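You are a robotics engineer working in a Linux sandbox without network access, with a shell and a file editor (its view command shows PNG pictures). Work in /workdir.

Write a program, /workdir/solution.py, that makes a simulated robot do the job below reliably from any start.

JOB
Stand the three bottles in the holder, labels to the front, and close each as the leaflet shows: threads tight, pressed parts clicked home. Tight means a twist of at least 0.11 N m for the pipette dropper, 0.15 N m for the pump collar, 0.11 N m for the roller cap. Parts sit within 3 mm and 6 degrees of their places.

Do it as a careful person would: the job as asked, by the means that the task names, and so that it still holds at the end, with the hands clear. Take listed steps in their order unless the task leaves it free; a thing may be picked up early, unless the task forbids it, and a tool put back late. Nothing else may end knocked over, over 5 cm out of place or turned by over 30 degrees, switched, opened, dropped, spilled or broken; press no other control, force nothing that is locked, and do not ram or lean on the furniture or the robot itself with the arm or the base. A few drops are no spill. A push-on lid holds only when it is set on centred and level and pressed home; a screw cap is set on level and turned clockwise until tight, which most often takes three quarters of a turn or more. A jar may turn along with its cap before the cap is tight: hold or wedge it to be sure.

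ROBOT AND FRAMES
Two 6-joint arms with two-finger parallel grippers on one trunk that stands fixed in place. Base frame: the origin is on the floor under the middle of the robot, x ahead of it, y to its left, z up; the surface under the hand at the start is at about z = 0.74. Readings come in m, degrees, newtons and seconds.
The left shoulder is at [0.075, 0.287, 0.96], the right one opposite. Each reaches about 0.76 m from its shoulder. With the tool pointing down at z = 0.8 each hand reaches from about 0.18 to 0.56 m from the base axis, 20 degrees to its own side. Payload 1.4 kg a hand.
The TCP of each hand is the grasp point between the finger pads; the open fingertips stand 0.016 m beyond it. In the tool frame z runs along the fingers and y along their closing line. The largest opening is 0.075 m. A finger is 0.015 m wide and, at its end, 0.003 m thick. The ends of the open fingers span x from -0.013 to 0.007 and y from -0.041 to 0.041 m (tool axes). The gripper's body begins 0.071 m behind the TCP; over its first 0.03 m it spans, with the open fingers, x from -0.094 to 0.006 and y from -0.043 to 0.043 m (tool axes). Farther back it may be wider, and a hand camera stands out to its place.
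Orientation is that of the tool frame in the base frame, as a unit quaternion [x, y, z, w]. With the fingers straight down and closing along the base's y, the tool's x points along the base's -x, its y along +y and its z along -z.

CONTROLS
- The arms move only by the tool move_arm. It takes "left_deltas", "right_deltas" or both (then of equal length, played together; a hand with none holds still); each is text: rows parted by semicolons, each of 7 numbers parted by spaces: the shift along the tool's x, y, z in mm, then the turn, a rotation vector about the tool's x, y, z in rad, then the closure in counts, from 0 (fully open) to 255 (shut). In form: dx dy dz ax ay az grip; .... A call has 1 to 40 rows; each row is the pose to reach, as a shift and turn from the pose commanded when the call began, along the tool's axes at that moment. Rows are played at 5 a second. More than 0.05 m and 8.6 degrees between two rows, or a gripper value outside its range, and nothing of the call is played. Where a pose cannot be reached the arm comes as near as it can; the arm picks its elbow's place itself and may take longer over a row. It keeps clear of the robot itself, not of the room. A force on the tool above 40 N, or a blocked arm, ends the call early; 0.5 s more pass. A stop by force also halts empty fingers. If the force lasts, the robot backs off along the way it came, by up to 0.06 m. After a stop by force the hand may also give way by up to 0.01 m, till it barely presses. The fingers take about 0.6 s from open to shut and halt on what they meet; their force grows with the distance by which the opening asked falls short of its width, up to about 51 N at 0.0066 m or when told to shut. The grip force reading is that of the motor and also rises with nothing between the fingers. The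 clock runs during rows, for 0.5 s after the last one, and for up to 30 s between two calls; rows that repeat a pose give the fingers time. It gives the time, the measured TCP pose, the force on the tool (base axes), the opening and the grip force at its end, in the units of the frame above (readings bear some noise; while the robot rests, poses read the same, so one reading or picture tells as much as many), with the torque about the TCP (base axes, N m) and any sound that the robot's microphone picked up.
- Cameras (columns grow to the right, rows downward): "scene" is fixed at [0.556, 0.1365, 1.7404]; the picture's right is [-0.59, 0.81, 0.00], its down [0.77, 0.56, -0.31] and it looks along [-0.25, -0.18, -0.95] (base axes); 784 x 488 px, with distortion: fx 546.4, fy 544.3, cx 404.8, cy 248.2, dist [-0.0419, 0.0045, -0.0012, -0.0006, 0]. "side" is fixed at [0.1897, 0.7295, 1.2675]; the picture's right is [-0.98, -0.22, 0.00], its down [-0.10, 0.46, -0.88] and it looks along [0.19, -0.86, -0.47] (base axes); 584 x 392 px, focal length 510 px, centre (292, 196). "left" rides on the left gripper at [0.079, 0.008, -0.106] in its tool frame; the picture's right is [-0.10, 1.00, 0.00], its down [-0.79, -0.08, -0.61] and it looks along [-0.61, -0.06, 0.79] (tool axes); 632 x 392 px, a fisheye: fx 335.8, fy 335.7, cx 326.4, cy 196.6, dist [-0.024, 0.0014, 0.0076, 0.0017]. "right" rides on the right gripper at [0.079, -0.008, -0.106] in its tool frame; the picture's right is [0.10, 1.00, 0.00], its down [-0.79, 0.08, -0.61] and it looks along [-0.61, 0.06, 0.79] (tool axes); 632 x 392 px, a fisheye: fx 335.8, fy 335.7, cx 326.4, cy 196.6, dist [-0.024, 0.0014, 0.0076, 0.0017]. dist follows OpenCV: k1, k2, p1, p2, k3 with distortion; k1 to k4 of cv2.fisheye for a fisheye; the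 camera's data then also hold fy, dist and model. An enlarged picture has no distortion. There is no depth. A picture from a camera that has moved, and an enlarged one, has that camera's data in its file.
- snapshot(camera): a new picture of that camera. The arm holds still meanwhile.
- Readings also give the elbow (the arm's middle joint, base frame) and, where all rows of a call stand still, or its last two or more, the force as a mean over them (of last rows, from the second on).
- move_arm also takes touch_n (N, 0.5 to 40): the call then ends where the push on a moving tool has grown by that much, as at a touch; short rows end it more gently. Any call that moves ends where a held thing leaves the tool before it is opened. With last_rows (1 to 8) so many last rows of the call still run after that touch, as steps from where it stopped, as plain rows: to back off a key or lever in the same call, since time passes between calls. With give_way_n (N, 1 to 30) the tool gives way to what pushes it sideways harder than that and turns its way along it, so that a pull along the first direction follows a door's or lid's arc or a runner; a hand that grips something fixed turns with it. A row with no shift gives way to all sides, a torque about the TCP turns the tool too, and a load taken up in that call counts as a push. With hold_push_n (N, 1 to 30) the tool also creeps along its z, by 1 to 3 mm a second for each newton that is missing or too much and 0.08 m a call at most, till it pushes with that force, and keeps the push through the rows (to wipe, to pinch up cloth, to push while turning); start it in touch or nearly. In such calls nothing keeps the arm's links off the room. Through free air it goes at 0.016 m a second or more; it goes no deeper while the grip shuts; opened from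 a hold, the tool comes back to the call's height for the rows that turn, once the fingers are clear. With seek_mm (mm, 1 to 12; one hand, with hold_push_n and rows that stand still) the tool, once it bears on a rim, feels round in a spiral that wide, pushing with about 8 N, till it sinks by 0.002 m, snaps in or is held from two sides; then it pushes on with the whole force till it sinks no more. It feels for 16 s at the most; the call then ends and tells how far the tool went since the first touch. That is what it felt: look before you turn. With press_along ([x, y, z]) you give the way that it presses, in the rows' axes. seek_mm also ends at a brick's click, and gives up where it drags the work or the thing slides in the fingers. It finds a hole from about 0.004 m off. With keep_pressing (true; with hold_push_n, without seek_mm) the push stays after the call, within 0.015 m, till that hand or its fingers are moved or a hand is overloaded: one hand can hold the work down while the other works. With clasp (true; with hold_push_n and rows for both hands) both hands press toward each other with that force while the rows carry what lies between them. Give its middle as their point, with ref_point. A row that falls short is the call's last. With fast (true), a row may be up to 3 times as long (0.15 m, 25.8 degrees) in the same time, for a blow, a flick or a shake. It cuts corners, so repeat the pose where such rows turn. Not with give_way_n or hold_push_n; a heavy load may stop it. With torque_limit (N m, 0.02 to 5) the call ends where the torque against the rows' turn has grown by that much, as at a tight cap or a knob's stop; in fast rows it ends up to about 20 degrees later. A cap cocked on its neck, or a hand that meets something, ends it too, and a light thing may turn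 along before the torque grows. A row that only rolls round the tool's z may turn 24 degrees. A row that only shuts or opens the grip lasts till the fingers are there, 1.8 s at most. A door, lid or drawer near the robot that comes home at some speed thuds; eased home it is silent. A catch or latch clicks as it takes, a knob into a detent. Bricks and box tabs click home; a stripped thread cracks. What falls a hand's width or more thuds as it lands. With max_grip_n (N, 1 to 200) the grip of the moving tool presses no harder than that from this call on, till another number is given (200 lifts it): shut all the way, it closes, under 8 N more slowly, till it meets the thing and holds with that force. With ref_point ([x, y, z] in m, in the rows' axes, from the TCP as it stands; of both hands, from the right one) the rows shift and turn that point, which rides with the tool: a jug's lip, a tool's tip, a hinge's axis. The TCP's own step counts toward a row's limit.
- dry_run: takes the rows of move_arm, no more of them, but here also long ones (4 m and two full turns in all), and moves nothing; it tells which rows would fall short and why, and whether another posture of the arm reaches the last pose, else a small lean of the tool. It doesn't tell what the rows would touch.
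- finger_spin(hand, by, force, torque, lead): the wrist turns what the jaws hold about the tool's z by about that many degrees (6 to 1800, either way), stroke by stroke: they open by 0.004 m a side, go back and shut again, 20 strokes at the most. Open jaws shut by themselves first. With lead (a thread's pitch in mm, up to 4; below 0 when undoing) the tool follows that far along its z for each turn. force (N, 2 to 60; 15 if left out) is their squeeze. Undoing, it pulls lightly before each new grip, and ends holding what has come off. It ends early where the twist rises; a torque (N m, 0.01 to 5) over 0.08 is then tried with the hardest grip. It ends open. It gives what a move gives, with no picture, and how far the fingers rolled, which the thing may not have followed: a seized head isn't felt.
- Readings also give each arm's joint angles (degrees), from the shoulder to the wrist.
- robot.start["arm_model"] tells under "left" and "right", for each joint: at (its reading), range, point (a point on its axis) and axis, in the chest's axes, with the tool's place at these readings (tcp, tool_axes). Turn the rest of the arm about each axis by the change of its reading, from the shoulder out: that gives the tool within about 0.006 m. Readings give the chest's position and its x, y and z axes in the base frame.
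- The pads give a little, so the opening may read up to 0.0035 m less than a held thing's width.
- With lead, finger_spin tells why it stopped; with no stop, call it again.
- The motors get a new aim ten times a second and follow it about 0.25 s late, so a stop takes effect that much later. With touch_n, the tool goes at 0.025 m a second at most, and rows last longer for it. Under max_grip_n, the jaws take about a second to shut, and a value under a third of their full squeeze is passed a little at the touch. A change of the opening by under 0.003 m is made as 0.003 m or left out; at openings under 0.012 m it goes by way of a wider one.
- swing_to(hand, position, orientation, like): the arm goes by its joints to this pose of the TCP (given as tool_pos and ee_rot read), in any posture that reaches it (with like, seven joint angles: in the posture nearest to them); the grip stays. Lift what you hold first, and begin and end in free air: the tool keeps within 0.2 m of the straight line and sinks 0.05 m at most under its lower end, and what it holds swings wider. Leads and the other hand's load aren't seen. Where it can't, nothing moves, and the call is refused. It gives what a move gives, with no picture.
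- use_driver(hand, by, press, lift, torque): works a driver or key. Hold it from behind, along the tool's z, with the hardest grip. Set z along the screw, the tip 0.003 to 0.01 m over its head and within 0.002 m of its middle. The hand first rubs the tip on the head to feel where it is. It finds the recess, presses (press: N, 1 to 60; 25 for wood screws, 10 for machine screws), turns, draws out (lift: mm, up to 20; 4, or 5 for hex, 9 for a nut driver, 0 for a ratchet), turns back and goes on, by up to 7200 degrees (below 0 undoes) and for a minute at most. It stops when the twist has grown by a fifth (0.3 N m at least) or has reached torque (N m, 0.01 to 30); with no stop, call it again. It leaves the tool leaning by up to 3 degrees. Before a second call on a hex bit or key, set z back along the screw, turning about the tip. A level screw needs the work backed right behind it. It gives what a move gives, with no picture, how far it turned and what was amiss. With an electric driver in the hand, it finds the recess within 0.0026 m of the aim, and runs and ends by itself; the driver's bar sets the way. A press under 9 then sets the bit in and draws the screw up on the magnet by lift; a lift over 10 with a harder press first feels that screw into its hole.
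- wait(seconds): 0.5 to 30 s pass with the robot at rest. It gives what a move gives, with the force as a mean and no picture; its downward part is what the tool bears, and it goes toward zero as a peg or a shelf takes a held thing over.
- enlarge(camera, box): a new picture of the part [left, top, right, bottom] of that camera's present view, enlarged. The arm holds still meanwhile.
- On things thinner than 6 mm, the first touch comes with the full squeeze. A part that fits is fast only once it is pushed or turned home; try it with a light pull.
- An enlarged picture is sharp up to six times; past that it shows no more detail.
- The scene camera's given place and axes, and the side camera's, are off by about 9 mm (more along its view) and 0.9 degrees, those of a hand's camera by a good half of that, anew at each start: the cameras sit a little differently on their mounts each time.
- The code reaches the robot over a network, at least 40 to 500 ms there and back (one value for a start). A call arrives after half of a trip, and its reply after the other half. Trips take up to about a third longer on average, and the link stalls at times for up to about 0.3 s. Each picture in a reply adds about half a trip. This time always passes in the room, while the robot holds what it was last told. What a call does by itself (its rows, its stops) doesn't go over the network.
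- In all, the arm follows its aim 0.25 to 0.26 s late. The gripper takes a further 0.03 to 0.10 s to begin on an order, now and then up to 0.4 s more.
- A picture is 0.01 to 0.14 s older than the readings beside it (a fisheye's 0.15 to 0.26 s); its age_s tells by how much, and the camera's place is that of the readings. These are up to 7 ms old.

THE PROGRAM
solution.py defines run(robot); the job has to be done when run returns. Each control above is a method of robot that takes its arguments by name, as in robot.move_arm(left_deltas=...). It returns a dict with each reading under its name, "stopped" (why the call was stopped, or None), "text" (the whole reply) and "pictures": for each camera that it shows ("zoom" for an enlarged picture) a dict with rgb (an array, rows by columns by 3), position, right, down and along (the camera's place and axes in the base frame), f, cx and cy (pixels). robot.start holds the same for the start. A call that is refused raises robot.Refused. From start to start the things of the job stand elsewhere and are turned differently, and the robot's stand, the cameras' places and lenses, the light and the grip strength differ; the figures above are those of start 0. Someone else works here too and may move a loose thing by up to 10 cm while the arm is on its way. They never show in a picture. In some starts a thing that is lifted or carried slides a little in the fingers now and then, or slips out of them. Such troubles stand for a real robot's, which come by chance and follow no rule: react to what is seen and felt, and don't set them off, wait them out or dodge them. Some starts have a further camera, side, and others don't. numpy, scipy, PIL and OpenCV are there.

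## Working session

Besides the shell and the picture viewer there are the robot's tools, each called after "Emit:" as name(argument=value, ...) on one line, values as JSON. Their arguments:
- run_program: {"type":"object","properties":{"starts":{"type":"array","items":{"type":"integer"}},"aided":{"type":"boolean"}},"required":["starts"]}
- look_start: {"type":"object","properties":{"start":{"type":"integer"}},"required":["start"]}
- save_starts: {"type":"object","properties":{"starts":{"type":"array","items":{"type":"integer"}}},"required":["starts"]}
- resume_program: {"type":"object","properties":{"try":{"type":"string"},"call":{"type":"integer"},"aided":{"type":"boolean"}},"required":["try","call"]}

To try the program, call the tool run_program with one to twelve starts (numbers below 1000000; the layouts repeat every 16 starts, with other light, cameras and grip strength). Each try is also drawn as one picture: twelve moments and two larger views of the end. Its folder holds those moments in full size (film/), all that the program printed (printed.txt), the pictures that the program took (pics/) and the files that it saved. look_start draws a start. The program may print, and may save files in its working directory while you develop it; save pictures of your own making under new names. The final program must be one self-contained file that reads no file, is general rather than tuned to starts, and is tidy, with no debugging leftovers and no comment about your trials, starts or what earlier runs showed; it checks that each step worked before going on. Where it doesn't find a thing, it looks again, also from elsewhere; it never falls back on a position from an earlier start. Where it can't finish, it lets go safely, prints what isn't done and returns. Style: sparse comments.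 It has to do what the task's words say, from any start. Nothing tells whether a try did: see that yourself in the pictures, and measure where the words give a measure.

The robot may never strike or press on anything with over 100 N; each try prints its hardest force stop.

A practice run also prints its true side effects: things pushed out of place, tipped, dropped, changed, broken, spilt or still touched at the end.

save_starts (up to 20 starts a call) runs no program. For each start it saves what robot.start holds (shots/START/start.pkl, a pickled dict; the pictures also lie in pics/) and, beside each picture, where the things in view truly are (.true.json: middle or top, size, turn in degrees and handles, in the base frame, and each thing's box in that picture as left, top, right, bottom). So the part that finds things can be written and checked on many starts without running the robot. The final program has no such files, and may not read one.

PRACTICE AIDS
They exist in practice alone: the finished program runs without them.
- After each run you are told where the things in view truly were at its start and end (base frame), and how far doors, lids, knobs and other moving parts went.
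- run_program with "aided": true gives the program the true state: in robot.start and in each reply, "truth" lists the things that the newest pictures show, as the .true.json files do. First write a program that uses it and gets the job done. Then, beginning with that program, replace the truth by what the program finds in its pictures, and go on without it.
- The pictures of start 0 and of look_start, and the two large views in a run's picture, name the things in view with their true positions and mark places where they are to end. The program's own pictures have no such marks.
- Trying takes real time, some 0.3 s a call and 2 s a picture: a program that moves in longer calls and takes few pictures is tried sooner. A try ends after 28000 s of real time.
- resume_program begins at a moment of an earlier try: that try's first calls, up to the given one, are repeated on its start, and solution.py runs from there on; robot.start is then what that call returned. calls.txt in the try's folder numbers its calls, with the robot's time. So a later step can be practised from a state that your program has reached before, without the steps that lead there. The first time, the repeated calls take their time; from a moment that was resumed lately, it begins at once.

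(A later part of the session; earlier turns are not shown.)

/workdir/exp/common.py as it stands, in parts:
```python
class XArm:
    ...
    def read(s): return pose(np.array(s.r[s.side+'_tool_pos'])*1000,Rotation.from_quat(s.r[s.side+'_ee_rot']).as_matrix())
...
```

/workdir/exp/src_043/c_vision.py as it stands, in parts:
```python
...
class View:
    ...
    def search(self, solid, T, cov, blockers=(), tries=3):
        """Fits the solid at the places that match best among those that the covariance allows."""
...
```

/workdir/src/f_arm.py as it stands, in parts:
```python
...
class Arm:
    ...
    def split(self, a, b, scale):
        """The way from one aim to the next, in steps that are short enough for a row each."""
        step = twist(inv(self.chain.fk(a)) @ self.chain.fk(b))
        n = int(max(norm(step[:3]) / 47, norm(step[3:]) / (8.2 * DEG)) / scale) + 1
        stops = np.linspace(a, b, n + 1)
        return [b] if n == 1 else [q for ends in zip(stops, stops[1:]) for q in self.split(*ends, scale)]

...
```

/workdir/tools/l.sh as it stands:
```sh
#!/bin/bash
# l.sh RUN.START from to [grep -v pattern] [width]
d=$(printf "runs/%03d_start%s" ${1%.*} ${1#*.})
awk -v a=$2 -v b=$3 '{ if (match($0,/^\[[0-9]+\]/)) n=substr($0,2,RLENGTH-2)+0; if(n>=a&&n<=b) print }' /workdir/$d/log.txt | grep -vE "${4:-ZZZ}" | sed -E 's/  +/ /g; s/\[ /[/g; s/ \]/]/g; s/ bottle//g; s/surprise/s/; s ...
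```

```bash
cd /workdir && bash tools/l.sh 50.122 276 333 ' pic |fit|settle' 170 | head -90
```

```text
[278] left collar [-0.05 -0.58 71.69] [-0.09 0.64 90.04] <collar [481 -115 825 840] y-63 t0>
[278] ===== collar t=516 real 891
[278] STROKES collar 2.818 right [15. 90. 180.]
[280] hover [-4.23 2.16 -0.19] opening 51.000 play 12.500
[280] close in [10.46 -3.33 23.17] 25.153 seen
[283] close in [-0.43 0.14 -3.77] -3.751 seen
[284] close in [0.19 1.05 -0.67] -0.598 
[285] close in [0.05 1.06 -0.67] -0.630 seen
[286] gripped 25.700 from 50.800 rows 6 force 23.700
[287] turn -178 dz -0.1 [-7.7 -4.6 2.5] [0.07 0.06 0.12] 25.700 <collar [482 -115 824 839] y119 t0>
[290] height [-0.55 -0.09 3.46] <collar [482 -115 824 838] y118 t0>
[290] close in [3.75 -0.75 -1.06] -0.078 seen
[291] gripped 25.700 from 38.600 rows 4 force 25.300
[292] turn -179 dz -1.1 [-10.1 -5.1 1.7] [0.09 -0.08 0.08] 25.700 <collar [483 -114 822 837] y-60 t1>
[295] height [-0.58 0.19 2.07] <collar [482 -115 822 837] y-60 t0>
[295] close in [1.15 -0. -1.98] -1.597 seen
[296] gripped 25.700 from 39.600 rows 4 force 22.700
[297] turn -44 dz 0.5 [8. 2.2 2.6] [-0.02 0.11 0.08] 25.700 <collar [482 -115 822 837] y-104 t0>
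[298] turn -44 dz -0.0 [5. 1.9 0.6] [0.07 0.07 0.13] 25.700 <collar [482 -115 822 836] y-148 t0>
[299] turn -44 dz -1.0 [-8.3 -3. 2.6] [0.08 -0.05 0.16] 25.700 <collar [482 -115 821 836] y168 t0>
[300] turn -44 dz -0.4 [-11. -4.1 2.5] [0.09 -0.03 0.08] 25.700 <collar [483 -114 821 836] y123 t1>
[303] height [-0.68 0.23 0.44] <collar [482 -115 821 836] y123 t0>
[303] close in [1.24 -0.39 -1.63] -1.244 seen
[304] gripped 25.400 from 39.600 rows 4 force 24.000
[305] turn -44 dz 0.6 [8.6 2.5 2.2] [0.03 0.12 0.09] 25.400 <collar [482 -115 821 835] y80 t0>
[306] turn -44 dz -0.2 [7.3 2.2 2.3] [-0.02 0.1 0.12] 25.400 <collar [482 -115 820 835] y36 t0>
[307] turn -44 dz -1.0 [-8.7 -4.2 1.6] [0.08 -0.03 0.14] 25.400 <collar [482 -115 820 834] y-8 t0>
[308] turn -44 dz -0.4 [-9.1 -4. 1.] [0.13 -0.05 0.09] 25.400 <collar [482 -114 820 834] y-52 t0>
[311] height [-0.62 0.23 -0.98] <collar [482 -115 820 834] y-52 t0>
[311] close in [2. -0.92 -1.11] -0.546 seen
[312] gripped 25.100 from 39.300 rows 4 force 25.400
[313] turn -44 dz 0.2 [8.9 2.2 2.6] [0.03 0.12 0.16] 25.400 <collar [482 -115 819 834] y-72 t0>
[314] TEXT ['stopped in row 5 (right hand): the held thing left the tool; the commanded pose is now the measured one']
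[314] TROUBLE the right arm was stopped: stopped in row 5 (right hand): the held thing left the tool; the commanded pose is now the measured one
[320] ===== collar t=594 real 1030
[320] STROKES collar 3.483 right [15. 80. 180.]
[322] hover [-4.16 1.03 -3.2] opening 51.000 play 12.010
[322] close in [7.85 -4.51 20.75] 22.156 seen
[325] close in [-1.54 -1.69 -3.77] -4.021 seen
[326] close in [0.28 1.23 -0.11] -0.024 
[327] close in [0.34 1.37 -0.4] -0.293 seen
[328] gripped 25.700 from 51.200 rows 7 force 22.400
[329] turn -44 dz 0.3 [4.2 1.8 1.6] [0.03 0.1 0.24] 25.100 <collar [482 -115 819 834] y-76 t0>
[330] turn -5 dz 0.0 [9.8 2.9 3.4] [0. 0.15 0.52] 25.100 <collar [482 -115 819 834] y-76 t0>
[333] left collar [-0.37 0.45 65.44] [-0.3 0.14 90.01] <collar [482 -115 819 834] y-76 t0>
[333] ===== button t=619 real 1063
[333] PLAN direct button 0.513 here 0.463 there 0.017
[333] PLAN button 0.513 right h 4 lean 15 spin 350 bank 0 via None
```

```bash
cd /workdir && bash tools/l.sh 50.139 360 472 ' pic |  fit|settle|sup ' 150 | grep -E "turn|height|TROUBLE|gripped|=====" | head -80
```

```text
[362] ===== collar t=652 real 1115
[368] gripped 25.700 from 51.200 rows 7 force 22.800
[369] turn -69 dz -0.7 [-11. -5.4 0.8] [0.1 -0.09 0.11] 25.700 <collar [590 -121 825 840] y-132 t1>
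[372] height [-0.23 0.07 5.4] <collar [589 -122 825 839] y-133 t0>
[375] gripped 25.700 from 38.600 rows 4 force 22.700
[376] turn -69 dz -1.4 [-12.5 -4.9 2.5] [0.06 -0.03 0.13] 25.700 <collar [589 -121 824 839] y159 t1>
[379] height [0.2 0.18 4.85] <collar [589 -122 824 839] y159 t0>
[380] gripped 25.100 from 39.600 rows 4 force 23.400
[381] turn -69 dz -1.8 [-11. -5.6 1.4] [0.08 0.05 0.1] 25.100 <collar [590 -122 824 838] y91 t0>
[384] height [-0. 0.22 4.04] <collar [590 -122 824 838] y90 t0>
[385] gripped 25.400 from 39.300 rows 4 force 23.000
[386] turn -69 dz -1.5 [-12. -5.9 0.6] [0.11 -0.05 0.15] 25.400 <collar [590 -121 823 838] y23 t1>
[389] height [-0.14 0.32 3.3] <collar [589 -122 823 838] y24 t0>
[390] gripped 25.700 from 39.600 rows 4 force 21.500
[391] turn -69 dz -0.9 [-10. -5.1 2.4] [0.11 0. 0.12] 25.700 <collar [590 -122 823 837] y-46 t0>
[394] height [-0.23 0.3 2.83] <collar [589 -122 823 837] y-44 t0>
[395] gripped 25.400 from 38.600 rows 4 force 23.200
[396] turn -69 dz -2.2 [-11.4 -5.6 1.6] [0.09 -0.13 0.13] 25.400 <collar [589 -122 822 837] y-113 t0>
[399] height [-0.29 0.25 2.33] <collar [589 -121 822 837] y-113 t0>
[400] gripped 25.100 from 39.300 rows 4 force 22.400
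[401] turn -69 dz -1.5 [-10.9 -5.6 0.4] [0.03 -0.04 0.13] 25.100 <collar [589 -122 821 836] y178 t0>
[404] height [-0.13 0.31 1.72] <collar [589 -122 821 836] y180 t0>
[405] gripped 25.700 from 39.300 rows 4 force 23.100
[406] turn -34 dz -0.2 [9.8 2.3 2.4] [0.02 0.15 0.14] 25.700 <collar [589 -121 821 836] y146 t1>
[407] turn -34 dz -1.5 [-11.9 -5.5 0.6] [0.07 -0.07 0.16] 25.700 <collar [590 -121 821 836] y112 t0>
[410] height [-0.39 0.14 1.26] <collar [589 -122 821 835] y113 t0>
[411] gripped 25.700 from 39.600 rows 4 force 21.800
[412] turn -34 dz -0.0 [10.1 1.8 3.4] [0.03 0.05 0.11] 25.700 <collar [589 -120 821 836] y78 t1>
[413] turn -34 dz -1.3 [-11.2 -6.2 1.5] [0.07 -0.1 0.12] 25.700 <collar [590 -121 820 836] y44 t1>
[416] height [-0.37 0.08 0.41] <collar [590 -122 820 835] y43 t0>
[417] gripped 25.100 from 38.600 rows 4 force 22.600
[418] turn -34 dz -0.2 [12.1 3.1 2.7] [0.07 0.11 0.12] 25.100 <collar [589 -121 820 835] y10 t0>
[419] turn -34 dz -1.2 [-11.6 -6. 2.1] [0.12 -0.08 0.15] 25.100 <collar [590 -121 820 835] y-24 t1>
[422] height [0.16 0.24 0.2] <collar [590 -122 820 834] y-24 t0>
[423] gripped 25.400 from 39.300 rows 4 force 22.600
[424] turn -34 dz -0.3 [11.3 2.5 2.2] [-0.05 0.1 0.11] 25.400 <collar [589 -122 819 834] y-58 t0>
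[425] turn -33 dz -1.4 [-11.4 -5.5 1.5] [0.05 -0.05 0.33] 25.700 <collar [590 -122 819 834] y-73 t0>
[428] height [0.27 0.11 -0.02] <collar [590 -122 819 834] y-72 t0>
[429] gripped 25.400 from 38.600 rows 4 force 23.300
[430] turn -6 dz -0.4 [12.5 2.7 2.5] [-0.02 0.1 0.34] 25.700 <collar [590 -122 819 834] y-75 t0>
[431] turn -7 dz -0.3 [12.2 2.8 2.7] [-0.01 0.1 0.29] 25.700 <collar [590 -122 819 834] y-75 t0>
[432] turn -7 dz -0.1 [11. 2.8 2.5] [-0.03 0.09 0.15] 25.400 <collar [590 -122 819 834] y-75 t0>
[433] turn -34 dz -1.2 [-11.1 -5.7 1.1] [0.05 -0.07 0.24] 24.400 <collar [590 -122 819 834] y-77 t0>
[434] TROUBLE the right arm was stopped: stopped in row 2 (right hand): the held thing left the tool; the commanded pose is now the measured one
[440] ===== collar t=768 real 1307
[446] gripped 25.400 from 51.200 rows 7 force 23.600
[447] turn -38 dz -0.5 [8.4 1. 3.2] [-0.04 0.12 0.3] 25.100 <collar [590 -122 819 834] y-77 t0>
[448] turn -8 dz 0.1 [5.4 1.3 1.6] [0.05 -0.08 0.05] 23.800 <collar [591 -122 819 834] y-74 t0>
[449] TROUBLE the right arm was stopped: stopped in row 4 (right hand): the held thing left the tool; the commanded pose is now the measured one
[455] ===== collar t=794 real 1347
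[463] gripped 25.400 from 51.200 rows 7 force 22.500
[464] turn -38 dz 0.7 [9.6 1.2 2.5] [0.01 0.13 0.39] 25.100 <collar [590 -122 819 834] y-77 t0>
[465] turn -6 dz -1.2 [3.9 -0.7 2.6] [-0.02 -0.01 0.41] 25.400 <collar [590 -122 819 834] y-78 t0>
[466] turn -6 dz -0.6 [-9.1 -4.6 1.6] [0.11 -0.06 0.38] 25.700 <collar [590 -122 819 834] y-78 t0>
[467] turn -7 dz 0.0 [-8.9 -5.9 2.8] [0.12 -0.01 0.29] 25.700 <collar [590 -122 819 834] y-78 t0>
[468] turn -7 dz -0.2 [-9.3 -5.6 3.2] [0.12 -0.05 0.2] 25.400 <collar [590 -122 819 834] y-78 t0>
[469] turn -6 dz 0.2 [-9.3 -6.5 3.] [0.17 0.01 0.44] 25.100 <collar [590 -122 819 834] y-79 t0>
[472] ===== button t=823 real 1387
```

```bash
cd /workdir && cat tools/tq.py; cat > /tmp/t2.py <<'E'
import sys,glob,re
part=sys.argv[1]
for d in sorted(glob.glob('/workdir/runs/0%s_start*'%sys.argv[2])):
    try: L=open(d+'/log.txt').read().split('\n')
    except: continue
    cur=None;seq=[]
    for l in L:
        m=re.search(r'===== (\w+)',l)
        if m: cur=m.group(1)
        if cur!=part: continue
        m=re.search(r' turn (-?\d+) dz \S+ \[(.*?)\] \[(.*?)\] ([\d.]+) <.* y(-?\d+) ',l)
        if m: seq.append((int(m.group(1)),float(m.group(3).split()[2]),float(m.group(4)),int(m.group(5))))
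        if 'gripped' in l and seq: seq.append('g')
        if 'TROUBLE' in l: seq.append('T')
    nums=[s for s in seq if not isinstance(s,str)]
    if not nums: continue
    base=min(s[1] for s in nums)
    k=next((i for i,s in enumerate(seq) if not isinstance(s,str) and s[1]-base>0.11),len(seq)-1)
    print(d[-12:].split('/')[-1].replace('_start','.'),'b%.2f'%base,' '.join(s if isinstance(s,str) else '%d:%.2f%s'%(-s[0],s[1],'' if s[2]>nums[0][2]-0.9 else '(%.1f)'%s[2]) for s in seq[max(0,k-1):])[:200])
E
python3 /tmp/t2.py collar '[45][0149]'
```

```text
import sys,re,glob
for d in sum([sorted(glob.glob('/workdir/runs/%03d_*'%int(a))) for a in sys.argv[1:]],[]):
    seq={}
    for l in open(d+'/log.txt'):
        m=re.search(r'\]   turn (-?\d+) dz \S+ \[.*?\] \[\s*\S+\s+\S+\s+(\S+?)\s*\] \S+ <(\w+) .* y(-?\d+)',l)
        if m: seq.setdefault(m[3],[]).append((int(m[1]),float(m[2]),int(m[4])))
    o=[]
    for n,s in seq.items():
        k=next((i for i,x in enumerate(s) if x[1]>0.17),len(s)-1);fr=[x[1] for x in s[:k]] or [0]
        o.append('%s %d-%d: '%(n[:3],100*min(fr),100*max(fr))+' '.join('%d/%d:%d'%(-x[0],(s[i+k-1][2]-x[2])%360,100*x[1]) for i,x in enumerate(s[k:])))
    print(d[-11:],' | '.join(o))
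040.100 b0.09 g 44:0.45
040.101 b0.06 44:0.15 42:0.32 6:0.27 7:0.21 7:0.10 42:0.36 6:0.28 7:0.21 7:0.15 g 44:0.17 6:0.31 6:0.39
040.102 b0.06 g 43:0.19 8:0.19 6:0.47
040.103 b0.07 44:0.08 42:0.35 6:0.29 7:0.21 7:0.19 6:0.37 6:0.32 7:0.30
040.104 b0.08 44:0.19 6:0.46
040.105 b0.06 43:0.13 42:0.41
040.106 b0.06 g 43:0.38 5:0.50
040.107 b0.10 34:0.15 33:0.32 g 6:0.32 7:0.27 7:0.22 6:0.49
040.108 b0.09 42:0.19 7:0.24 6:0.44
040.109 b0.08 g 43:0.29 7:0.19 7:0.31 6:0.41
040.110 b0.07 g 6:0.33 7:0.23 7:0.18 7:0.28 6:0.47
040.111 b0.08 48:0.17 6:0.39 5:0.50
041.112 b0.06 g 42:0.32 6:0.23 7:0.17 7:0.19 6:0.40
041.113 b0.07 g 43:0.21 8:0.09 43:0.38 6:0.32 6:0.26 7:0.14 42:0.37 7:0.29 7:0.16 g 43:0.24 7:0.18 6:0.38 5:0.57
041.114 b0.07 g 42:0.31 7:0.20 7:0.24 5:0.51
041.115 b0.05 52:0.05 50:0.42
041.116 b0.08 g 44:0.51
041.120 b0.07 g 43:0.32 5:0.53
041.123 b0.08 34:0.12 33:0.30 g 6:0.31 7:0.28 7:0.25 7:0.38 5:0.56
041.124 b0.07 42:0.17 6:0.42
041.125 b0.08 g 42:0.46
041.126 b0.07 42:0.14 41:0.42
041.127 b0.06 g 47:0.41
041.143 b0.09 48:0.15 48:0.39 g 6:0.31 7:0.33 7:0.23 7:0.18 47:0.44
44.1001 b0.07 g 43:0.24 7:0.18 6:0.35 6:0.42
44.1006 b0.05 43:0.08 42:0.19 6:0.45
050.117 b0.05 g 42:0.31 7:0.27 7:0.19 6:0.40
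050.118 b0.07 g 44:0.25 7:0.26 6:0.46
050.119 b0.06 g 44:0.29 7:0.17 7:0.26 5:0.49
050.121 b0.04 g 43:0.38
050.122 b0.08 g 44:0.24 5:0.52
050.128 b0.06 42:0.08 41:0.25 7:0.16 6:0.41
050.129 b0.06 g 42:0.42
050.130 b0.05 g 43:0.28 7:0.16 6:0.34 6:0.45
050.131 b0.08 52:0.14 51:0.37 6:0.32 7:0.21 7:0.25 6:0.49
050.132 b0.08 g 44:0.47
050.139 b0.05 34:0.11 33:0.33 g 6:0.34 7:0.29 7:0.15 34:0.24(24.4) T g 38:0.30 8:0.05(23.8) T g 38:0.39 6:0.41 6:0.38 7:0.29 7:0.20 6:0.44
050.140 b0.06 42:0.13 42:0.36 g 7:0.26 6:0.38 7:0.31 7:0.25 7:0.14 T g 37:0.38 6:0.29 7:0.17 T g 37:0.36 6:0.33 7:0.21 39:0.17 23:0.11(23.9) g 38:0.38 6:0.34
```

```bash
cd /workdir && grep -E "=====|TROUBLE" runs/050_start129/log.txt | sed 's/ real.*//' | cut -c1-60 | tr '\n' '|' | cut -c1-3000; echo; bash tools/l.sh 50.129 440 615 ' pic |  fit|settle|sup |guesses|label' 175 | grep -vE "close in|hover" | head -90
```

```text
[0] ===== survey t=0|[40] ===== work t=84|[40] ===== brown bottle t=84|[54] ===== held brown bottle t=123|[57] ===== over brown bottle t=130|[81] ===== green bottle t=190|[92] ===== held green bottle t=218|[95] ===== over green bottle t=225|[118] ===== blue bottle t=286|[129] ===== held blue bottle t=315|[130] TROUBLE the left arm was stopped: stopped in row 5 (le|[135] ===== blue bottle t=325|[157] ===== held blue bottle t=401|[158] TROUBLE the right arm was stopped: stopped in row 7 (r|[164] ===== blue bottle t=413|[202] ===== held blue bottle t=532|[209] ===== blue bottle t=548|[233] ===== held blue bottle t=617|[236] ===== over blue bottle t=624|[261] ===== wiper t=685|[275] ===== held wiper t=725|[278] ===== over wiper t=728|[292] ===== dropper t=752|[306] ===== held dropper t=790|[309] ===== over dropper t=799|[320] ===== dropper t=825|[361] ===== pump t=911|[374] ===== held pump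 t=940|[377] ===== over pump t=944|[390] ===== collar t=968|[398] ===== held collar t=984|[401] ===== over collar t=989|[410] ===== collar t=1005|[445] ===== button t=1079|[455] ===== held button t=1103|[458] ===== over button t=1107|[473] ===== cover t=1135|[491] ===== held cover t=1183|[498] ===== cover t=1196|[508] ===== held cover t=1219|[511] ===== over cover t=1226|[539] TROUBLE the cover doesn't go in|[552] ===== cover t=1332|[560] ===== held cover t=1353|[563] ===== over cover t=1361|[572] ===== cover t=1384|[583] ===== held cover t=1412|[584] TROUBLE the right arm was stopped: stopped in row 4 (r|[589] ===== cover t=1422|[600] ===== held cover t=1445|[603] ===== over cover t=1447|[618] ===== ball t=1474|[628] ===== held ball t=1496|[631] ===== over ball t=1501|[647] ===== cap t=1529|[658] ===== held cap t=1558|[661] ===== over cap t=1562|[672] ===== cap t=1582|[710] ===== inspect t=1666|[716] ===== work2 t=1677|[716] ===== park t=1677|[717] ===== end t=1685|

[440] height [-0.01 0.12 -0.05] <collar [473 -92 820 834] y-50 t0>
[441] gripped 25.300 from 39.200 rows 4 force 21.900
[442] turn -42 dz -1.0 [9.6 3.8 2.5] [-0.04 0.09 0.42] 25.200 <collar [473 -92 819 834] y-66 t0>
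[445] left collar [-0.41 0.06 66.72] [0.24 0.07 -80.49] <collar [473 -93 819 834] y-64 t0>
[445] ===== button t=1079 real 1543
[445] PLAN direct button 0.548 here 0.484 there 0.016
[445] PLAN button 0.548 right h 4 lean 15 spin 350 bank 0 via None
[453] gripped 13.300 from 39.100 rows 7 force 35.400
[455] ===== held button t=1103 real 1560
[455] turn 280.000 cost 0.001 rise 0.000
[458] ===== over button t=1107 real 1566
[458] turn 280.000 cost 0.000 rise 0.000
[461] line up [-1.68 0.17] aim [0. 0.] gap 14.106 tilt [-0.68 -1.97 0.56] <button [474 -91 862 877] y-58 t2> <green [473 -93 754 828] y113 t0>
[463] line up [-0.4 0.35] aim [0. 0.] gap 14.345 tilt [-0.86 -2.26 0.55] <button [475 -91 862 877] y-58 t2> <green [473 -93 754 828] y113 t0>
[464] swung in [0.3 0.65 2.92] entry 5.600 [-7.1 -4.1 1.5] lag [0.02 2.05 -0.34 0.17 -0.02 -0.02]
[465] rubbed [-0.02 0.92 0.33]
[466] seen [0.16 0.6 0.95] <button [472 -93 844 858] y-58 t1> <green [473 -93 754 828] y113 t0>
[467] down [-0.01 0.46 1.23] [-1.5 -0.3 1.9] <button [472 -93 844 858] y-58 t1> <green [473 -93 754 828] y113 t0>
[469] TEXT ['heard: snap']
[469] press 18 [-1.7 -0.4 6.] [-0.35 0.08 -0.67] True
[473] left button [0.08 0.67 89.91] [-0.33 -0.47 -79.57] <button [473 -93 843 857] y-58 t0>
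[473] ===== cover t=1135 real 1605
[475] LOOK left [405.43 234.9 740.] ['cover']
[476] NOT SEEN rack
[476] NOT SEEN grey tray
[477] LOOK left [405.43 234.9 740.] ['cover']
[478] NOT SEEN holder
[478] NOT SEEN rack
[478] NOT SEEN grey tray
[479] rivals [('cover', 0.54, 0), ('cover', 0.0, 90), ('cover', 0.0, 90)]
[480] rivals [('cover', 0.56, 90), ('cover', 0.26, 0)]
[480] GLIMPSED cover [345.68 143.38 756.69] [0.97 -0.23 -0.12] <cover [348 145 739 782] y77 t90>
[481] LOOK left [345.68 143.38 740.] ['cover']
[482] NOT SEEN rack
[482] NOT SEEN grey tray
[483] rivals [('cover', 0.42, 90), ('cover', 0.62, 90)]
[483] FOUND cover [344.72 145.06 767.1] [0.97 -0.22 0.] <cover [348 145 739 782] y77 t90>
[483] PLAN direct cover 19.100 here 2.021 there 1.359
[483] PLAN cover 10.441 left h 35 lean 22 spin 0 bank 0 via (array([440.67, 130.31, 743.96]), 320)
[489] gripped 32.100 from 57.700 rows 6 force 18.500
[491] ===== held cover t=1183 real 1650
[495] put down 1.546 [0. 1.2 3.7] <cover [433 144 739 785] y47 t94>
[498] left cover [422.17 155.28 759.16] [39.32 80.16 -41.87] <cover [434 143 739 782] y39 t90>
[498] ===== cover t=1196 real 1661
[498] PLAN direct cover 2.245 here 0.239 there 1.359
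[498] PLAN cover 2.245 left h 35 lean -9 spin 0 bank 0 via None
[506] gripped 32.100 from 57.800 rows 6 force 21.800
[508] ===== held cover t=1219 real 1679
[508] turn 210.000 cost 0.861 rise 0.400
[511] ===== over cover t=1226 real 1689
[511] turn 210.000 cost 8.042 rise 0.400
[514] line up [0.87 1.9] aim [0. 0.] gap 25.074 tilt [-0.68 -2.87 0.42] <cover [476 -94 857 905] y127 t178> <green [473 -93 754 828] y113 t0>
[516] line up [-0.18 1.58] aim [0. 0.] gap 26.584 tilt [-1.01 -3.07 0.55] <cover [476 -95 858 907] y127 t178> <green [473 -93 754 828] y113 t0>
[518] line up [-0.1 -1.33] aim [0. 0.] gap 28.086 tilt [-1.43 -3.43 0.2] <cover [476 -98 859 908] y126 t177> <green [473 -93 754 828] y113 t0>
[520] line up [-1.29 0.98] aim [0. 0.] gap 30.999 tilt [-1.39 -3.79 0.47] <cover [475 -96 862 911] y127 t177> <green [473 -93 754 828] y113 t0>
[522] line up [1.65 -2.24] aim [0. 0.] gap 31.419 tilt [-1.42 -4.2 0.58] <cover [478 -99 863 912] y127 t177> <green [473 -93 754 828] y113 t0>
[524] line up [-0.19 -1.04] aim [0. 0.] gap 31.928 tilt [-1.51 -4.13 0.5] <cover [476 -98 863 912] y126 t177> <green [473 -93 754 828] y113 t0>
[525] swung in [-16.88 -5.87 40.21] entry 16.900 [-6.6 6.3 6.2] lag [0.01 2.85 0.3 3.59 -0.2 -0.02]
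[526] rubbed [-17.22 -6.93 41.42]
[527] seen [-7.65 -2.25 40.72] <cover [482 -103 856 906] y127 t175> <green [474 -94 754 830] y113 t4>
[527] turn 210.000 cost 8.039 rise 0.400
[530] line up [0.04 -1.85] aim [0. 0.] gap 28.834 tilt [0.44 -1.91 -1.27] <cover [477 -99 861 908] y126 t180> <green [473 -92 754 828] y113 t0>
[532] line up [1.02 -1.21] aim [0. 0.] gap 27.956 tilt [0.48 -1.82 -0.77] <cover [478 -98 860 907] y126 t180> <green [473 -92 754 828] y113 t0>
[534] line up [-1.68 1.63] aim [0. 0.] gap 28.161 tilt [0.47 -1.56 -0.69] <cover [475 -95 860 908] y126 t179> <green [473 -92 754 828] y113 t0>
[536] line up [0.17 0.59] aim [0. 0.] gap 29.010 tilt [0.45 -1.9 -0.39] <cover [477 -96 861 909] y126 t179> <green [473 -92 754 828] y113 t0>
[537] swung in [-13.8 -5.62 40.01] entry 16.900 [-6.7 6.7 6.4] lag [-0.03 2.77 0.13 3.84 0.07 0.07]
[538] rubbed [-14.35 -5.94 40.94]
[539] seen [-9.52 -5.15 41.11] <cover [482 -103 856 906] y126 t177> <green [474 -94 754 830] y113 t4>
[539] TROUBLE the cover doesn't go in
[545] put down 2.346 [-2.3 0.4 3.9] <cover [454 144 739 784] y141 t87>
[548] left cover [459.8 163.03 764.39] [89.5 51.42 -90.76] <cover [449 146 737 784] y151 t90>
[552] ===== cover t=1332 real 1810
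[552] PLAN direct cover 2.441 here 0.478 there 1.375
[552] PLAN cover 2.441 left h 35 lean -9 spin 0 bank 0 via None
[558] gripped 31.900 from 58.900 rows 7 force 21.700
[560] ===== held cover t=1353 real 1828
[560] turn 210.000 cost 1.693 rise 6.760
[563] ===== over cover t=1361 real 1840
[563] turn 210.000 cost 1.889 rise 6.760
[566] line up [-0.38 0.1] aim [0. 0.] gap 25.370 tilt [-0.31 -1.25 -0.5] <cover [474 -94 857 906] y-171 t2> <green [473 -92 754 828] y113 t0>
[567] swung in [-0.37 -0.43 16.27] entry 16.900 [-3.3 3.4 4.9] lag [-0.04 1.69 -0.2 0.91 -0.03 -0.01]
[568] rubbed [3.52 0.15 3.58]
[569] seen [3.8 0.5 3.2] <cover [470 -89 819 868] y-171 t2> <green [471 -91 754 830] y113 t4>
[570] down [3.63 0.21 4.14] [-0.2 0.7 1.2] <cover [470 -89 819 868] y-171 t2> <green [471 -91 754 830] y113 t4>
[572] left cover [0. 0. 63.3] [-0. -0. -150.95] <cover [472 -92 817 864] y-166 t0>
[572] ===== cover t=1384 real 1872
[572] PLAN direct cover 0.031 here 0.016 there 0.016
[572] PLAN cover 0.031 right h 26 lean 15 spin 60 bank 0 via None
[581] gripped 32.100 from 58.200 rows 7 force 28.000
[583] ===== held cover t=1412 real 1897
```

```bash
cd /workdir && bash tools/l.sh 50.140 460 600 ' pic |  fit|settle|guesses|label' 185 | grep -vE "close in|hover|NOT SEEN (rack|grey|holder)" | cut -c1-185| head -120
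```

```text
[465] gripped 13.600 from 40.300 rows 7 force 36.500
[467] ===== held ball t=913 real 1452
[467] turn 10.000 cost 3.084 rise 0.000
[470] STILL MOVING [0.47 0.19 -2.22]
[472] ===== over ball t=918 real 1461
[472] turn 10.000 cost 2.891 rise 0.000
[475] line up [-1.73 0.71] aim [0. 0.] gap 9.760 tilt [0.93 -1.32 -0.03] <ball [560 52 838 861] y-103 t2> <blue b [562 51 754 828] y-12 t0>
[477] line up [-0.63 0.45] aim [0. 0.] gap 10.452 tilt [0.96 -1.76 -0.21] <ball [561 52 838 861] y-103 t3> <blue b [562 51 754 828] y-12 t0>
[479] line up [0.02 -0.09] aim [0. 0.] gap 10.817 tilt [0.87 -2.01 -0.32] <ball [562 52 839 862] y-104 t3> <blue b [562 51 754 828] y-12 t0>
[480] swung in [-0.28 -0.2 5.94] entry 7.500 [-5.3 -5.3 2.9] lag [0. 2.04 -0.32 0.1 -0.05 0.04]
[481] rubbed [-1.46 0.74 5.58]
[482] seen [0.04 -0.04 6.98] <ball [560 50 828 850] y-104 t2> <blue b [562 51 754 828] y-12 t0>
[482] resting [-0.04 -0.06] expected [0.02 -0.09]
[482] turn 10.000 cost 2.988 rise 0.000
[485] line up [-0.13 1.47] aim [1.2 0.2] gap 16.805 tilt [0.83 -1.41 0.32] <ball [563 54 845 867] y-103 t2> <blue b [562 51 754 828] y-12 t0>
[487] line up [0.92 1.17] aim [1.2 0.2] gap 17.410 tilt [0.77 -1.71 0.15] <ball [564 54 845 868] y-103 t2> <blue b [562 51 754 828] y-12 t0>
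[489] line up [2.08 1.41] aim [1.2 0.2] gap 18.208 tilt [0.85 -2.06 0.02] <ball [565 54 846 869] y-103 t3> <blue b [562 51 754 828] y-12 t0>
[491] line up [1.79 -0.15] aim [1.2 0.2] gap 18.091 tilt [0.45 -2.07 -0.22] <ball [565 53 846 869] y-103 t2> <blue b [562 51 754 828] y-12 t0>
[492] swung in [1.55 0.16 4.37] entry 7.500 [-3.5 -3.9 2.1] lag [0.03 1.81 -0.21 0.12 -0.11 0.04]
[493] rubbed [-0.18 0.09 -0.24]
[494] seen [1.57 0.27 1.4] <ball [561 51 822 844] y-103 t1> <blue b [561 51 754 828] y-11 t0>
[495] down [1.24 0.51 1.39] [-0.6 -1.3 2.5] <ball [561 51 822 844] y-103 t1> <blue b [561 51 754 828] y-11 t0>
[497] press 18 [-2. -2. 6.] [-0.9 0.53 -0.] False
[498] press 25 [-5.4 -3.3 4.5] [-0.98 0.53 -0.1] False
[499] press 31 [0.9 1.8 7.5] [-1.6 0.32 -0.36] False
[500] TEXT ['stopped in row 5 (right hand): the arm was blocked (hand on something outside); the commanded pose is now the measured one']
[504] left ball [0.93 0.19 67.15] [-0.57 -0.18 8.73] <ball [561 51 821 843] y-104 t0>
[504] ===== ball t=976 real 1551
[504] PLAN direct ball 2.848 here 1.545 there 1.303
[504] PLAN ball 2.848 left h 10 lean 34 spin 320 bank 0 via None
[514] gripped 13.900 from 41.200 rows 7 force 31.900
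[516] NOT SEEN ball sup 0.45 weak 0.25 n 420 s 2.9 [1.57 -1.24 1.09 0.58 -0.18 0.]
[516] TROUBLE the ball isn't where it should be
[522] put down -0.535 [1.4 0.9 3.3] <ball [521 278 744 766] y-55 t1>
[525] left ball [529.48 273.45 742.64] [1.8 1.99 36.61] <ball [520 278 744 766] y-55 t0>
[529] ===== ball t=1023 real 1596
[529] PLAN direct ball 2.136 here 0.307 there 1.272
[529] PLAN ball 2.136 left h 10 lean 28 spin 320 bank 0 via None
[538] gripped 13.600 from 40.600 rows 7 force 33.600
[540] ===== held ball t=1048 real 1614
[540] turn 30.000 cost 1.016 rise 0.000
[543] NOT SEEN blue sup 0.16 weak 0.03 n 131 s 0.8 [0.22 0.09 0.14 0.06 -0.01 0.09]
[543] TROUBLE the blue isn't where it was
[549] put down 0.135 [0.4 0.7 1.6] <ball [522 278 745 767] y-54 t0>
[552] left ball [528.95 273.72 744.13] [-0.11 0.67 37.58] <ball [522 278 744 766] y-54 t0>
[556] ===== blue t=1072 real 1634
[557] LOOK left [567.38 44.13 740.] ['blue']
[559] rivals [('blue', 0.0, 54), ('blue', 0.37, 90), ('blue', 0.37, 28)]
[560] LOOK left [567.38 44.13 740.] ['blue']
[561] NOT SEEN white tray
[562] rivals [('blue', 0.71, 90), ('blue', 0.73, 72), ('blue', 0.72, 54), ('blue', 0.26, 90), ('blue', 0.7, 126), ('blue', 0.39, 108), ('blue', 0.78, 90), ('blue', 0.38, 90), ('blue', 0
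[562] GLIMPSED blue [518.54 163.32 754.41] [-0.1 -0.96 -0.27] <blue b [512 181 740 793] y175 t75>
[563] LOOK left [518.54 163.32 740.] ['blue']
[565] rivals [('blue', 0.43, 90), ('blue', 0.69, 72), ('blue', 0.62, 54), ('blue', 0.35, 54), ('blue', 0.0, 108), ('blue', 0.39, 28), ('blue', 0.0, 90), ('blue', 0.31, 28)]
[565] GLIMPSED blue [522.72 174.01 760.43] [0.11 0.96 0.25] <blue b [512 181 740 793] y175 t75>
[566] LOOK left [522.72 174.01 740.] ['blue']
[568] rivals [('blue', 0.45, 72), ('blue', 0.36, 90), ('blue', 0.33, 54)]
[569] LOOK left [567.38 44.13 740.] ['blue']
[571] rivals [('blue', 0.66, 54), ('blue', 0.54, 72), ('blue', 0.34, 28)]
[571] GLIMPSED blue [515.78 181.98 767.78] [0.1 0.95 0.3] <blue b [512 181 740 793] y175 t75>
[572] LOOK left [515.78 181.98 740.] ['blue']
[574] rivals [('blue', 0.42, 54), ('blue', 0.56, 54), ('blue', 0.28, 90), ('blue', 0.4, 108), ('blue', 0.39, 90), ('blue', 0.68, 72)]
[574] GLIMPSED blue [519.95 175.15 763.36] [0.12 0.96 0.25] <blue b [512 181 740 793] y175 t75>
[575] LOOK left [519.95 175.15 740.] ['blue']
[577] rivals [('blue', 0.58, 108), ('blue', 0.0, 90), ('blue', 0.58, 72), ('blue', 0.0, 90)]
[577] FOUND blue [517.46 178.1 766.81] [0.07 0.96 0.28] <blue b [512 181 740 793] y175 t75>
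[577] PLAN direct blue 3.314 here 0.467 there 1.778
[577] PLAN blue 3.314 left h 52 lean 46 spin 180 bank 0 via None
[585] gripped 33.800 from 58.600 rows 6 force 35.000
[587] ===== held blue t=1194 real 1793
[592] put down 0.705 [0.7 0.3 2.] <blue b [565 246 744 819] y11 t1>
[595] left blue [572.04 240.57 744.58] [-0.26 -0.02 -80.11] <blue b [566 247 744 818] y11 t0>
[595] ===== blue t=1215 real 1816
[599] PLAN direct blue 7.501 here 0.194 there 3.867
[599] PLAN blue 7.501 left h 68 lean 28 spin 340 bank 0 via None
```

```bash
cd /workdir; cat > /tmp/p.py <<'E'
import sys,glob,re,collections
C=collections.defaultdict(collections.Counter)
for d in sorted(glob.glob('/workdir/runs/0[345]*_start*')):
    try: L=open(d+'/log.txt').read().split('\n')
    except: continue
    cur=None;last=None
    for i,l in enumerate(L):
        m=re.search(r'===== (\w+)',l)
        if m and m.group(1) not in('held','over'): cur=m.group(1)
        m=re.search(r' press (\d+) .*(True|False)',l)
        if m:
            last=m.group(1)
            if m.group(2)=='True': C[cur][int(last)]+=1
        if 'TEXT' in l and ('blocked' in l or 'force' in l): print(d[-12:],cur,'last',last,l[:150])
for k in C: print(k,sorted(C[k].items()))
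E
python3 /tmp/p.py
```

```text
/031_start41 ball last 47 [415]   TEXT ['heard: snap', 'stopped in row 5 (right hand): the force on the tool passed its limit at 40 N (the readings are from after the stop); th
/035_start31 wiper last 42 [284]   TEXT ['stopped in row 5 (left hand): the arm was blocked (hand on something outside); the commanded pose is now the measured one']
/035_start31 wiper last 42 [303]   TEXT ['stopped in row 5 (left hand): the arm was blocked (hand on something outside); the commanded pose is now the measured one']
/036_start79 button last 31 [624]   TEXT ['heard: snap', 'stopped in row 5 (right hand): the arm was blocked; the commanded pose is now the measured one']
/036_start79 ball last 31 [689]   TEXT ['heard: snap', 'stopped in row 6 (right hand): the arm was blocked; the commanded pose is now the measured one']
/037_start95 ball last 37 [641]   TEXT ['stopped in row 5 (right hand): the arm was blocked (hand on something outside); the commanded pose is now the measured one']
/038_start40 brown last None [77]   TEXT ['stopped in row 5 (left hand): the force on the tool passed its limit at 40 N (the readings are from after the stop); the commanded pose 
041_start123 wiper last 31 [198]   TEXT ['stopped in row 5 (right hand): the arm was blocked (hand on something outside); the commanded pose is now the measured one']
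041_start123 wiper last 31 [231]   TEXT ['heard: snap', 'stopped in row 5 (right hand): the arm was blocked (hand on something outside); the commanded pose is now the measured o
041_start125 wiper last 47 [146]   TEXT ['stopped in row 5 (right hand): the arm was blocked (hand on something outside); the commanded pose is now the measured one']
041_start143 button last 31 [644]   TEXT ['heard: snap', 'stopped in row 5 (right hand): the arm was blocked; the commanded pose is now the measured one']
44_start1001 wiper last 42 [181]   TEXT ['stopped in row 6 (right hand): the arm was blocked (hand on something outside); the commanded pose is now the measured one']
050_start132 ball last 31 [496]   TEXT ['heard: snap', 'stopped in row 5 (right hand): the arm was blocked (hand on something outside); the commanded pose is now the measured o
050_start140 ball last 31 [500]   TEXT ['stopped in row 5 (right hand): the arm was blocked (hand on something outside); the commanded pose is now the measured one']
050_start140 ball last 31 [655]   TEXT ['stopped in row 5 (left hand): the arm was blocked (hand on something outside); the commanded pose is now the measured one']
wiper [(18, 18), (25, 19), (31, 24), (37, 7), (42, 1)]
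button [(18, 11), (25, 30), (31, 22), (37, 3), (47, 1)]
cover [(18, 24), (25, 29), (31, 13)]
ball [(18, 14), (25, 26), (31, 16), (37, 7), (42, 1)]
```

```bash
cd /workdir && bash tools/l.sh 50.140 630 700 ' pic |  fit|settle|guesses|label' 185 | grep -vE "close in|hover|NOT SEEN (rack|grey|holder)" | cut -c1-185| head -50; echo; bash tools/l.sh 41.123 190 240 ' pic |  fit|settle|guesses|label' 185 | grep -E "press|TEXT|=====|down|left|gripped"; echo;  bash tools/l.sh 41.125 135 190 ' pic |  fit|settle|guesses|label' 185 | grep -E "press|TEXT|=====|down|left|gripped"; echo;  bash tools/l.sh 44.1001 170 225 ' pic |  fit|settle|guesses|label' 185 | grep -E "press|TEXT|=====|down|left|gripped"
```

```text
[636] gripped 13.600 from 40.000 rows 7 force 35.000
[638] ===== held ball t=1307 real 1909
[638] turn 30.000 cost 0.919 rise 0.000
[641] ===== over ball t=1311 real 1916
[641] turn 30.000 cost 0.905 rise 0.000
[644] line up [0.13 -0.74] aim [0. 0.] gap 17.307 tilt [-1.48 -0.95 -0.05] <ball [564 49 845 867] y-73 t2> <blue b [562 51 754 828] y-11 t0>
[646] line up [-0.08 -0.18] aim [0. 0.] gap 17.684 tilt [-1.4 -0.98 0.06] <ball [564 50 845 867] y-73 t2> <blue b [562 51 754 828] y-11 t0>
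[647] swung in [-0.47 -0.37 6.14] entry 7.500 [-3.8 1.4 2.8] lag [0.04 2.01 -0.15 -0.06 -0. -0.01]
[648] rubbed [-1.33 -0.62 1.1]
[649] seen [-0.25 -0.04 1.32] <ball [561 52 822 844] y-73 t1> <blue b [561 52 754 829] y-11 t1>
[650] down [-0.22 0.05 1.45] [3.5 -1.9 3.5] <ball [561 52 822 844] y-73 t1> <blue b [561 52 754 829] y-11 t1>
[652] press 18 [-0.9 -0.1 5.8] [0.09 0.2 -0.21] False
[653] press 25 [-0.6 -0.4 5.1] [0.26 0.21 -0.22] False
[654] press 31 [0.1 -0.8 6.2] [0.85 1.12 -0.39] False
[655] TEXT ['stopped in row 5 (left hand): the arm was blocked (hand on something outside); the commanded pose is now the measured one']
[659] left ball [0.55 -0.14 67.41] [-0.32 0.22 30.25] <ball [562 51 821 843] y-74 t0>
[659] ===== ball t=1341 real 1961
[659] PLAN direct ball 2.616 here 1.320 there 1.296
[659] PLAN ball 2.616 left h 10 lean 28 spin 310 bank 0 via None
[667] gripped 13.600 from 39.700 rows 6 force 34.000
[669] ===== held ball t=1360 real 1977
[669] turn 30.000 cost 0.810 rise 0.000
[671] STILL MOVING [1.18 -0.74 2.23]
[674] ===== over ball t=1363 real 1983
[674] turn 30.000 cost 0.818 rise 0.000
[677] line up [0.71 0.] aim [0. 0.] gap 12.440 tilt [-1.18 -1.14 0.24] <ball [565 50 840 862] y-74 t2> <blue b [562 51 754 828] y-11 t0>
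[679] line up [0.65 0.06] aim [0. 0.] gap 12.290 tilt [-1.15 -1.12 0.29] <ball [564 51 840 862] y-74 t1> <blue b [562 51 754 828] y-11 t0>
[680] swung in [-0.73 0.27 1.36] entry 7.500 [-4.9 1.7 1.6] lag [0.03 1.52 -0.16 0. -0. -0.01]
[681] seen [0.06 -0.01 1.58] <ball [561 52 822 844] y-74 t0> <blue b [561 52 754 828] y-11 t1>
[682] down [-0.53 0.28 1.06] [4.2 -1.7 3.1] <ball [561 52 822 844] y-74 t0> <blue b [561 52 754 829] y-11 t1>
[684] TEXT ['heard: snap']
[684] press 18 [-5.7 2.8 4.1] [0.74 -0.42 -1.3] True
[688] left ball [0.91 -0.36 66.16] [-0.65 -0.38 30.4] <ball [562 52 820 842] y-74 t0>
[688] ===== cap t=1384 real 2010
[688] PLAN direct cap 1.981 here 0.168 there 0.840
[688] PLAN cap 1.981 left h 14 lean 34 spin 350 bank 0 via None
[694] gripped 23.200 from 48.700 rows 6 force 14.700
[696] ===== held cap t=1399 real 2022
[696] turn 350.000 cost 0.022 rise 0.000
[699] ===== over cap t=1403 real 2029
[699] turn 350.000 cost 0.003 rise 0.000

[193] down [1.51 -0.69 2.61] [3.9 1.7 3.7] <wiper [581 -59 822 835] y-34 t1> <brown [583 -59 754 829] y-85 t2>
[195] press 18 [-8.4 -2.3 2.9] [1.23 -0.5 0.19] False
[196] press 25 [1.2 0.8 6.1] [1.25 0.48 0.38] False
[197] press 31 [-5. -1.7 4.6] [1.33 -0.24 0.44] False
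[198] TEXT ['stopped in row 5 (right hand): the arm was blocked (hand on something outside); the commanded pose is now the measured one']
[202] left wiper [0.59 -0.86 68.5] [0.61 -0.44 129.61] <wiper [584 -59 821 834] y-34 t0>
[202] ===== wiper t=390 real 549
[213] gripped 15.900 from 41.900 rows 6 force 35.700
[215] ===== held wiper t=425 real 576
[218] ===== over wiper t=427 real 581
[226] down [-0.62 -0.61 1.66] [5.5 2.3 3.7] <wiper [582 -58 821 835] y-55 t1> <brown [583 -58 754 828] y-85 t0>
[228] press 18 [5.6 2.6 6.9] [0.02 -0.3 0.31] False
[229] press 25 [5.5 2.9 7.2] [-0.77 0.03 0.02] False
[230] press 31 [4.8 3.3 5.5] [0.38 -1.81 0.23] False
[231] TEXT ['heard: snap', 'stopped in row 5 (right hand): the arm was blocked (hand on something outside); the commanded pose is now the measured one']
[235] left wiper [0.04 -0.26 66.73] [0.37 -0.25 109.78] <wiper [583 -58 820 833] y-56 t0>
[235] ===== dropper t=454 real 622

[138] down [-0.17 -0.56 1.99] [-0.6 0.1 2.3] <wiper [365 -23 822 835] y-51 t0> <brown [365 -23 754 828] y-34 t1>
[140] press 18 [0.1 -0.1 6.7] [-0.05 0.12 1.12] False
[141] press 25 [-0.8 -1.1 5.7] [0.13 -0.3 0.61] False
[142] press 31 [-0.9 -1. 6.5] [0.16 -0.21 0.02] False
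[143] press 37 [-0.3 0.3 6.] [-0.5 0.35 0.08] False
[144] press 42 [1.7 0.1 8.1] [-0.66 0.35 -0.11] False
[145] press 47 [-1.3 -0.4 5.6] [0.11 -0.45 -0.19] False
[146] TEXT ['stopped in row 5 (right hand): the arm was blocked (hand on something outside); the commanded pose is now the measured one']
[150] left wiper [0.11 -0.32 68.15] [-0.03 0.07 69.35] <wiper [366 -23 821 834] y-59 t0>
[150] ===== wiper t=298 real 415
[162] gripped 16.000 from 42.000 rows 7 force 29.900
[164] ===== held wiper t=338 real 447
[167] ===== over wiper t=340 real 452
[181] down [-0.44 -0.4 3.08] [1.5 2. 2.5] <wiper [365 -23 821 835] y-79 t1> <brown [366 -22 754 828] y-34 t0>
[183] press 18 [-1.3 0.1 7.1] [-0.17 0.58 1.94] False
[184] press 25 [-0.9 -1.2 6.2] [-0.1 0.25 1.2] False
[185] TEXT ['heard: snap']
[185] press 31 [-2.7 -2.1 4.5] [-0.12 0.31 -0.49] True
[189] left wiper [-0.12 0.01 66.6] [-0.28 0.07 50.45] <wiper [366 -22 820 833] y-82 t0>
[189] ===== dropper t=377 real 506

[174] down [0.55 -0.22 0.92] [-0.4 -0.8 2.3] <wiper [500 -248 821 835] y-57 t1> <brown [501 -249 754 828] y124 t0>
[176] press 18 [1.1 0.2 6.1] [-0.17 -0.01 0.03] False
[177] press 25 [0.5 -0.5 7.3] [-0.01 -0.26 0.02] False
[178] press 31 [0.5 -0.1 5.9] [-0.19 0.31 -1.13] False
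[179] press 37 [-0.3 -1.1 6.1] [0. -0.41 -1.81] False
[180] press 42 [1.8 0.4 7.3] [-0.3 -1.39 -1.65] False
[181] TEXT ['stopped in row 6 (right hand): the arm was blocked (hand on something outside); the commanded pose is now the measured one']
[185] left wiper [-0.17 0.21 67.38] [0.27 0.04 -89.33] <wiper [501 -249 821 834] y-54 t0>
[185] ===== wiper t=428 real 494
[194] gripped 15.800 from 41.800 rows 6 force 30.400
[196] ===== held wiper t=455 real 516
[199] ===== over wiper t=457 real 520
[207] down [-0.31 0.48 0.32] [0.5 0.2 3.7] <wiper [500 -249 821 834] y-77 t0> <brown [501 -249 754 828] y124 t0>
[209] press 18 [1.3 -0.7 6.8] [-0.29 -0.1 -0.51] False
[210] press 25 [2.1 1.3 6.] [-0.31 -0.59 -0.55] False
[211] press 31 [-2.7 -0.3 4.6] [-0.21 -0.7 -1.12] False
[212] TEXT ['heard: snap']
[212] press 37 [-0.3 0.5 6.5] [-0.03 -1.08 -2.32] True
[216] left wiper [-0.28 -0.06 66.18] [-0.29 -0.56 -110.46] <wiper [501 -249 820 833] y-79 t0>
[216] ===== dropper t=487 real 561
[222] gripped 24.000 from 49.900 rows 6 force 30.600
[224] ===== held dropper t=508 real 582
```

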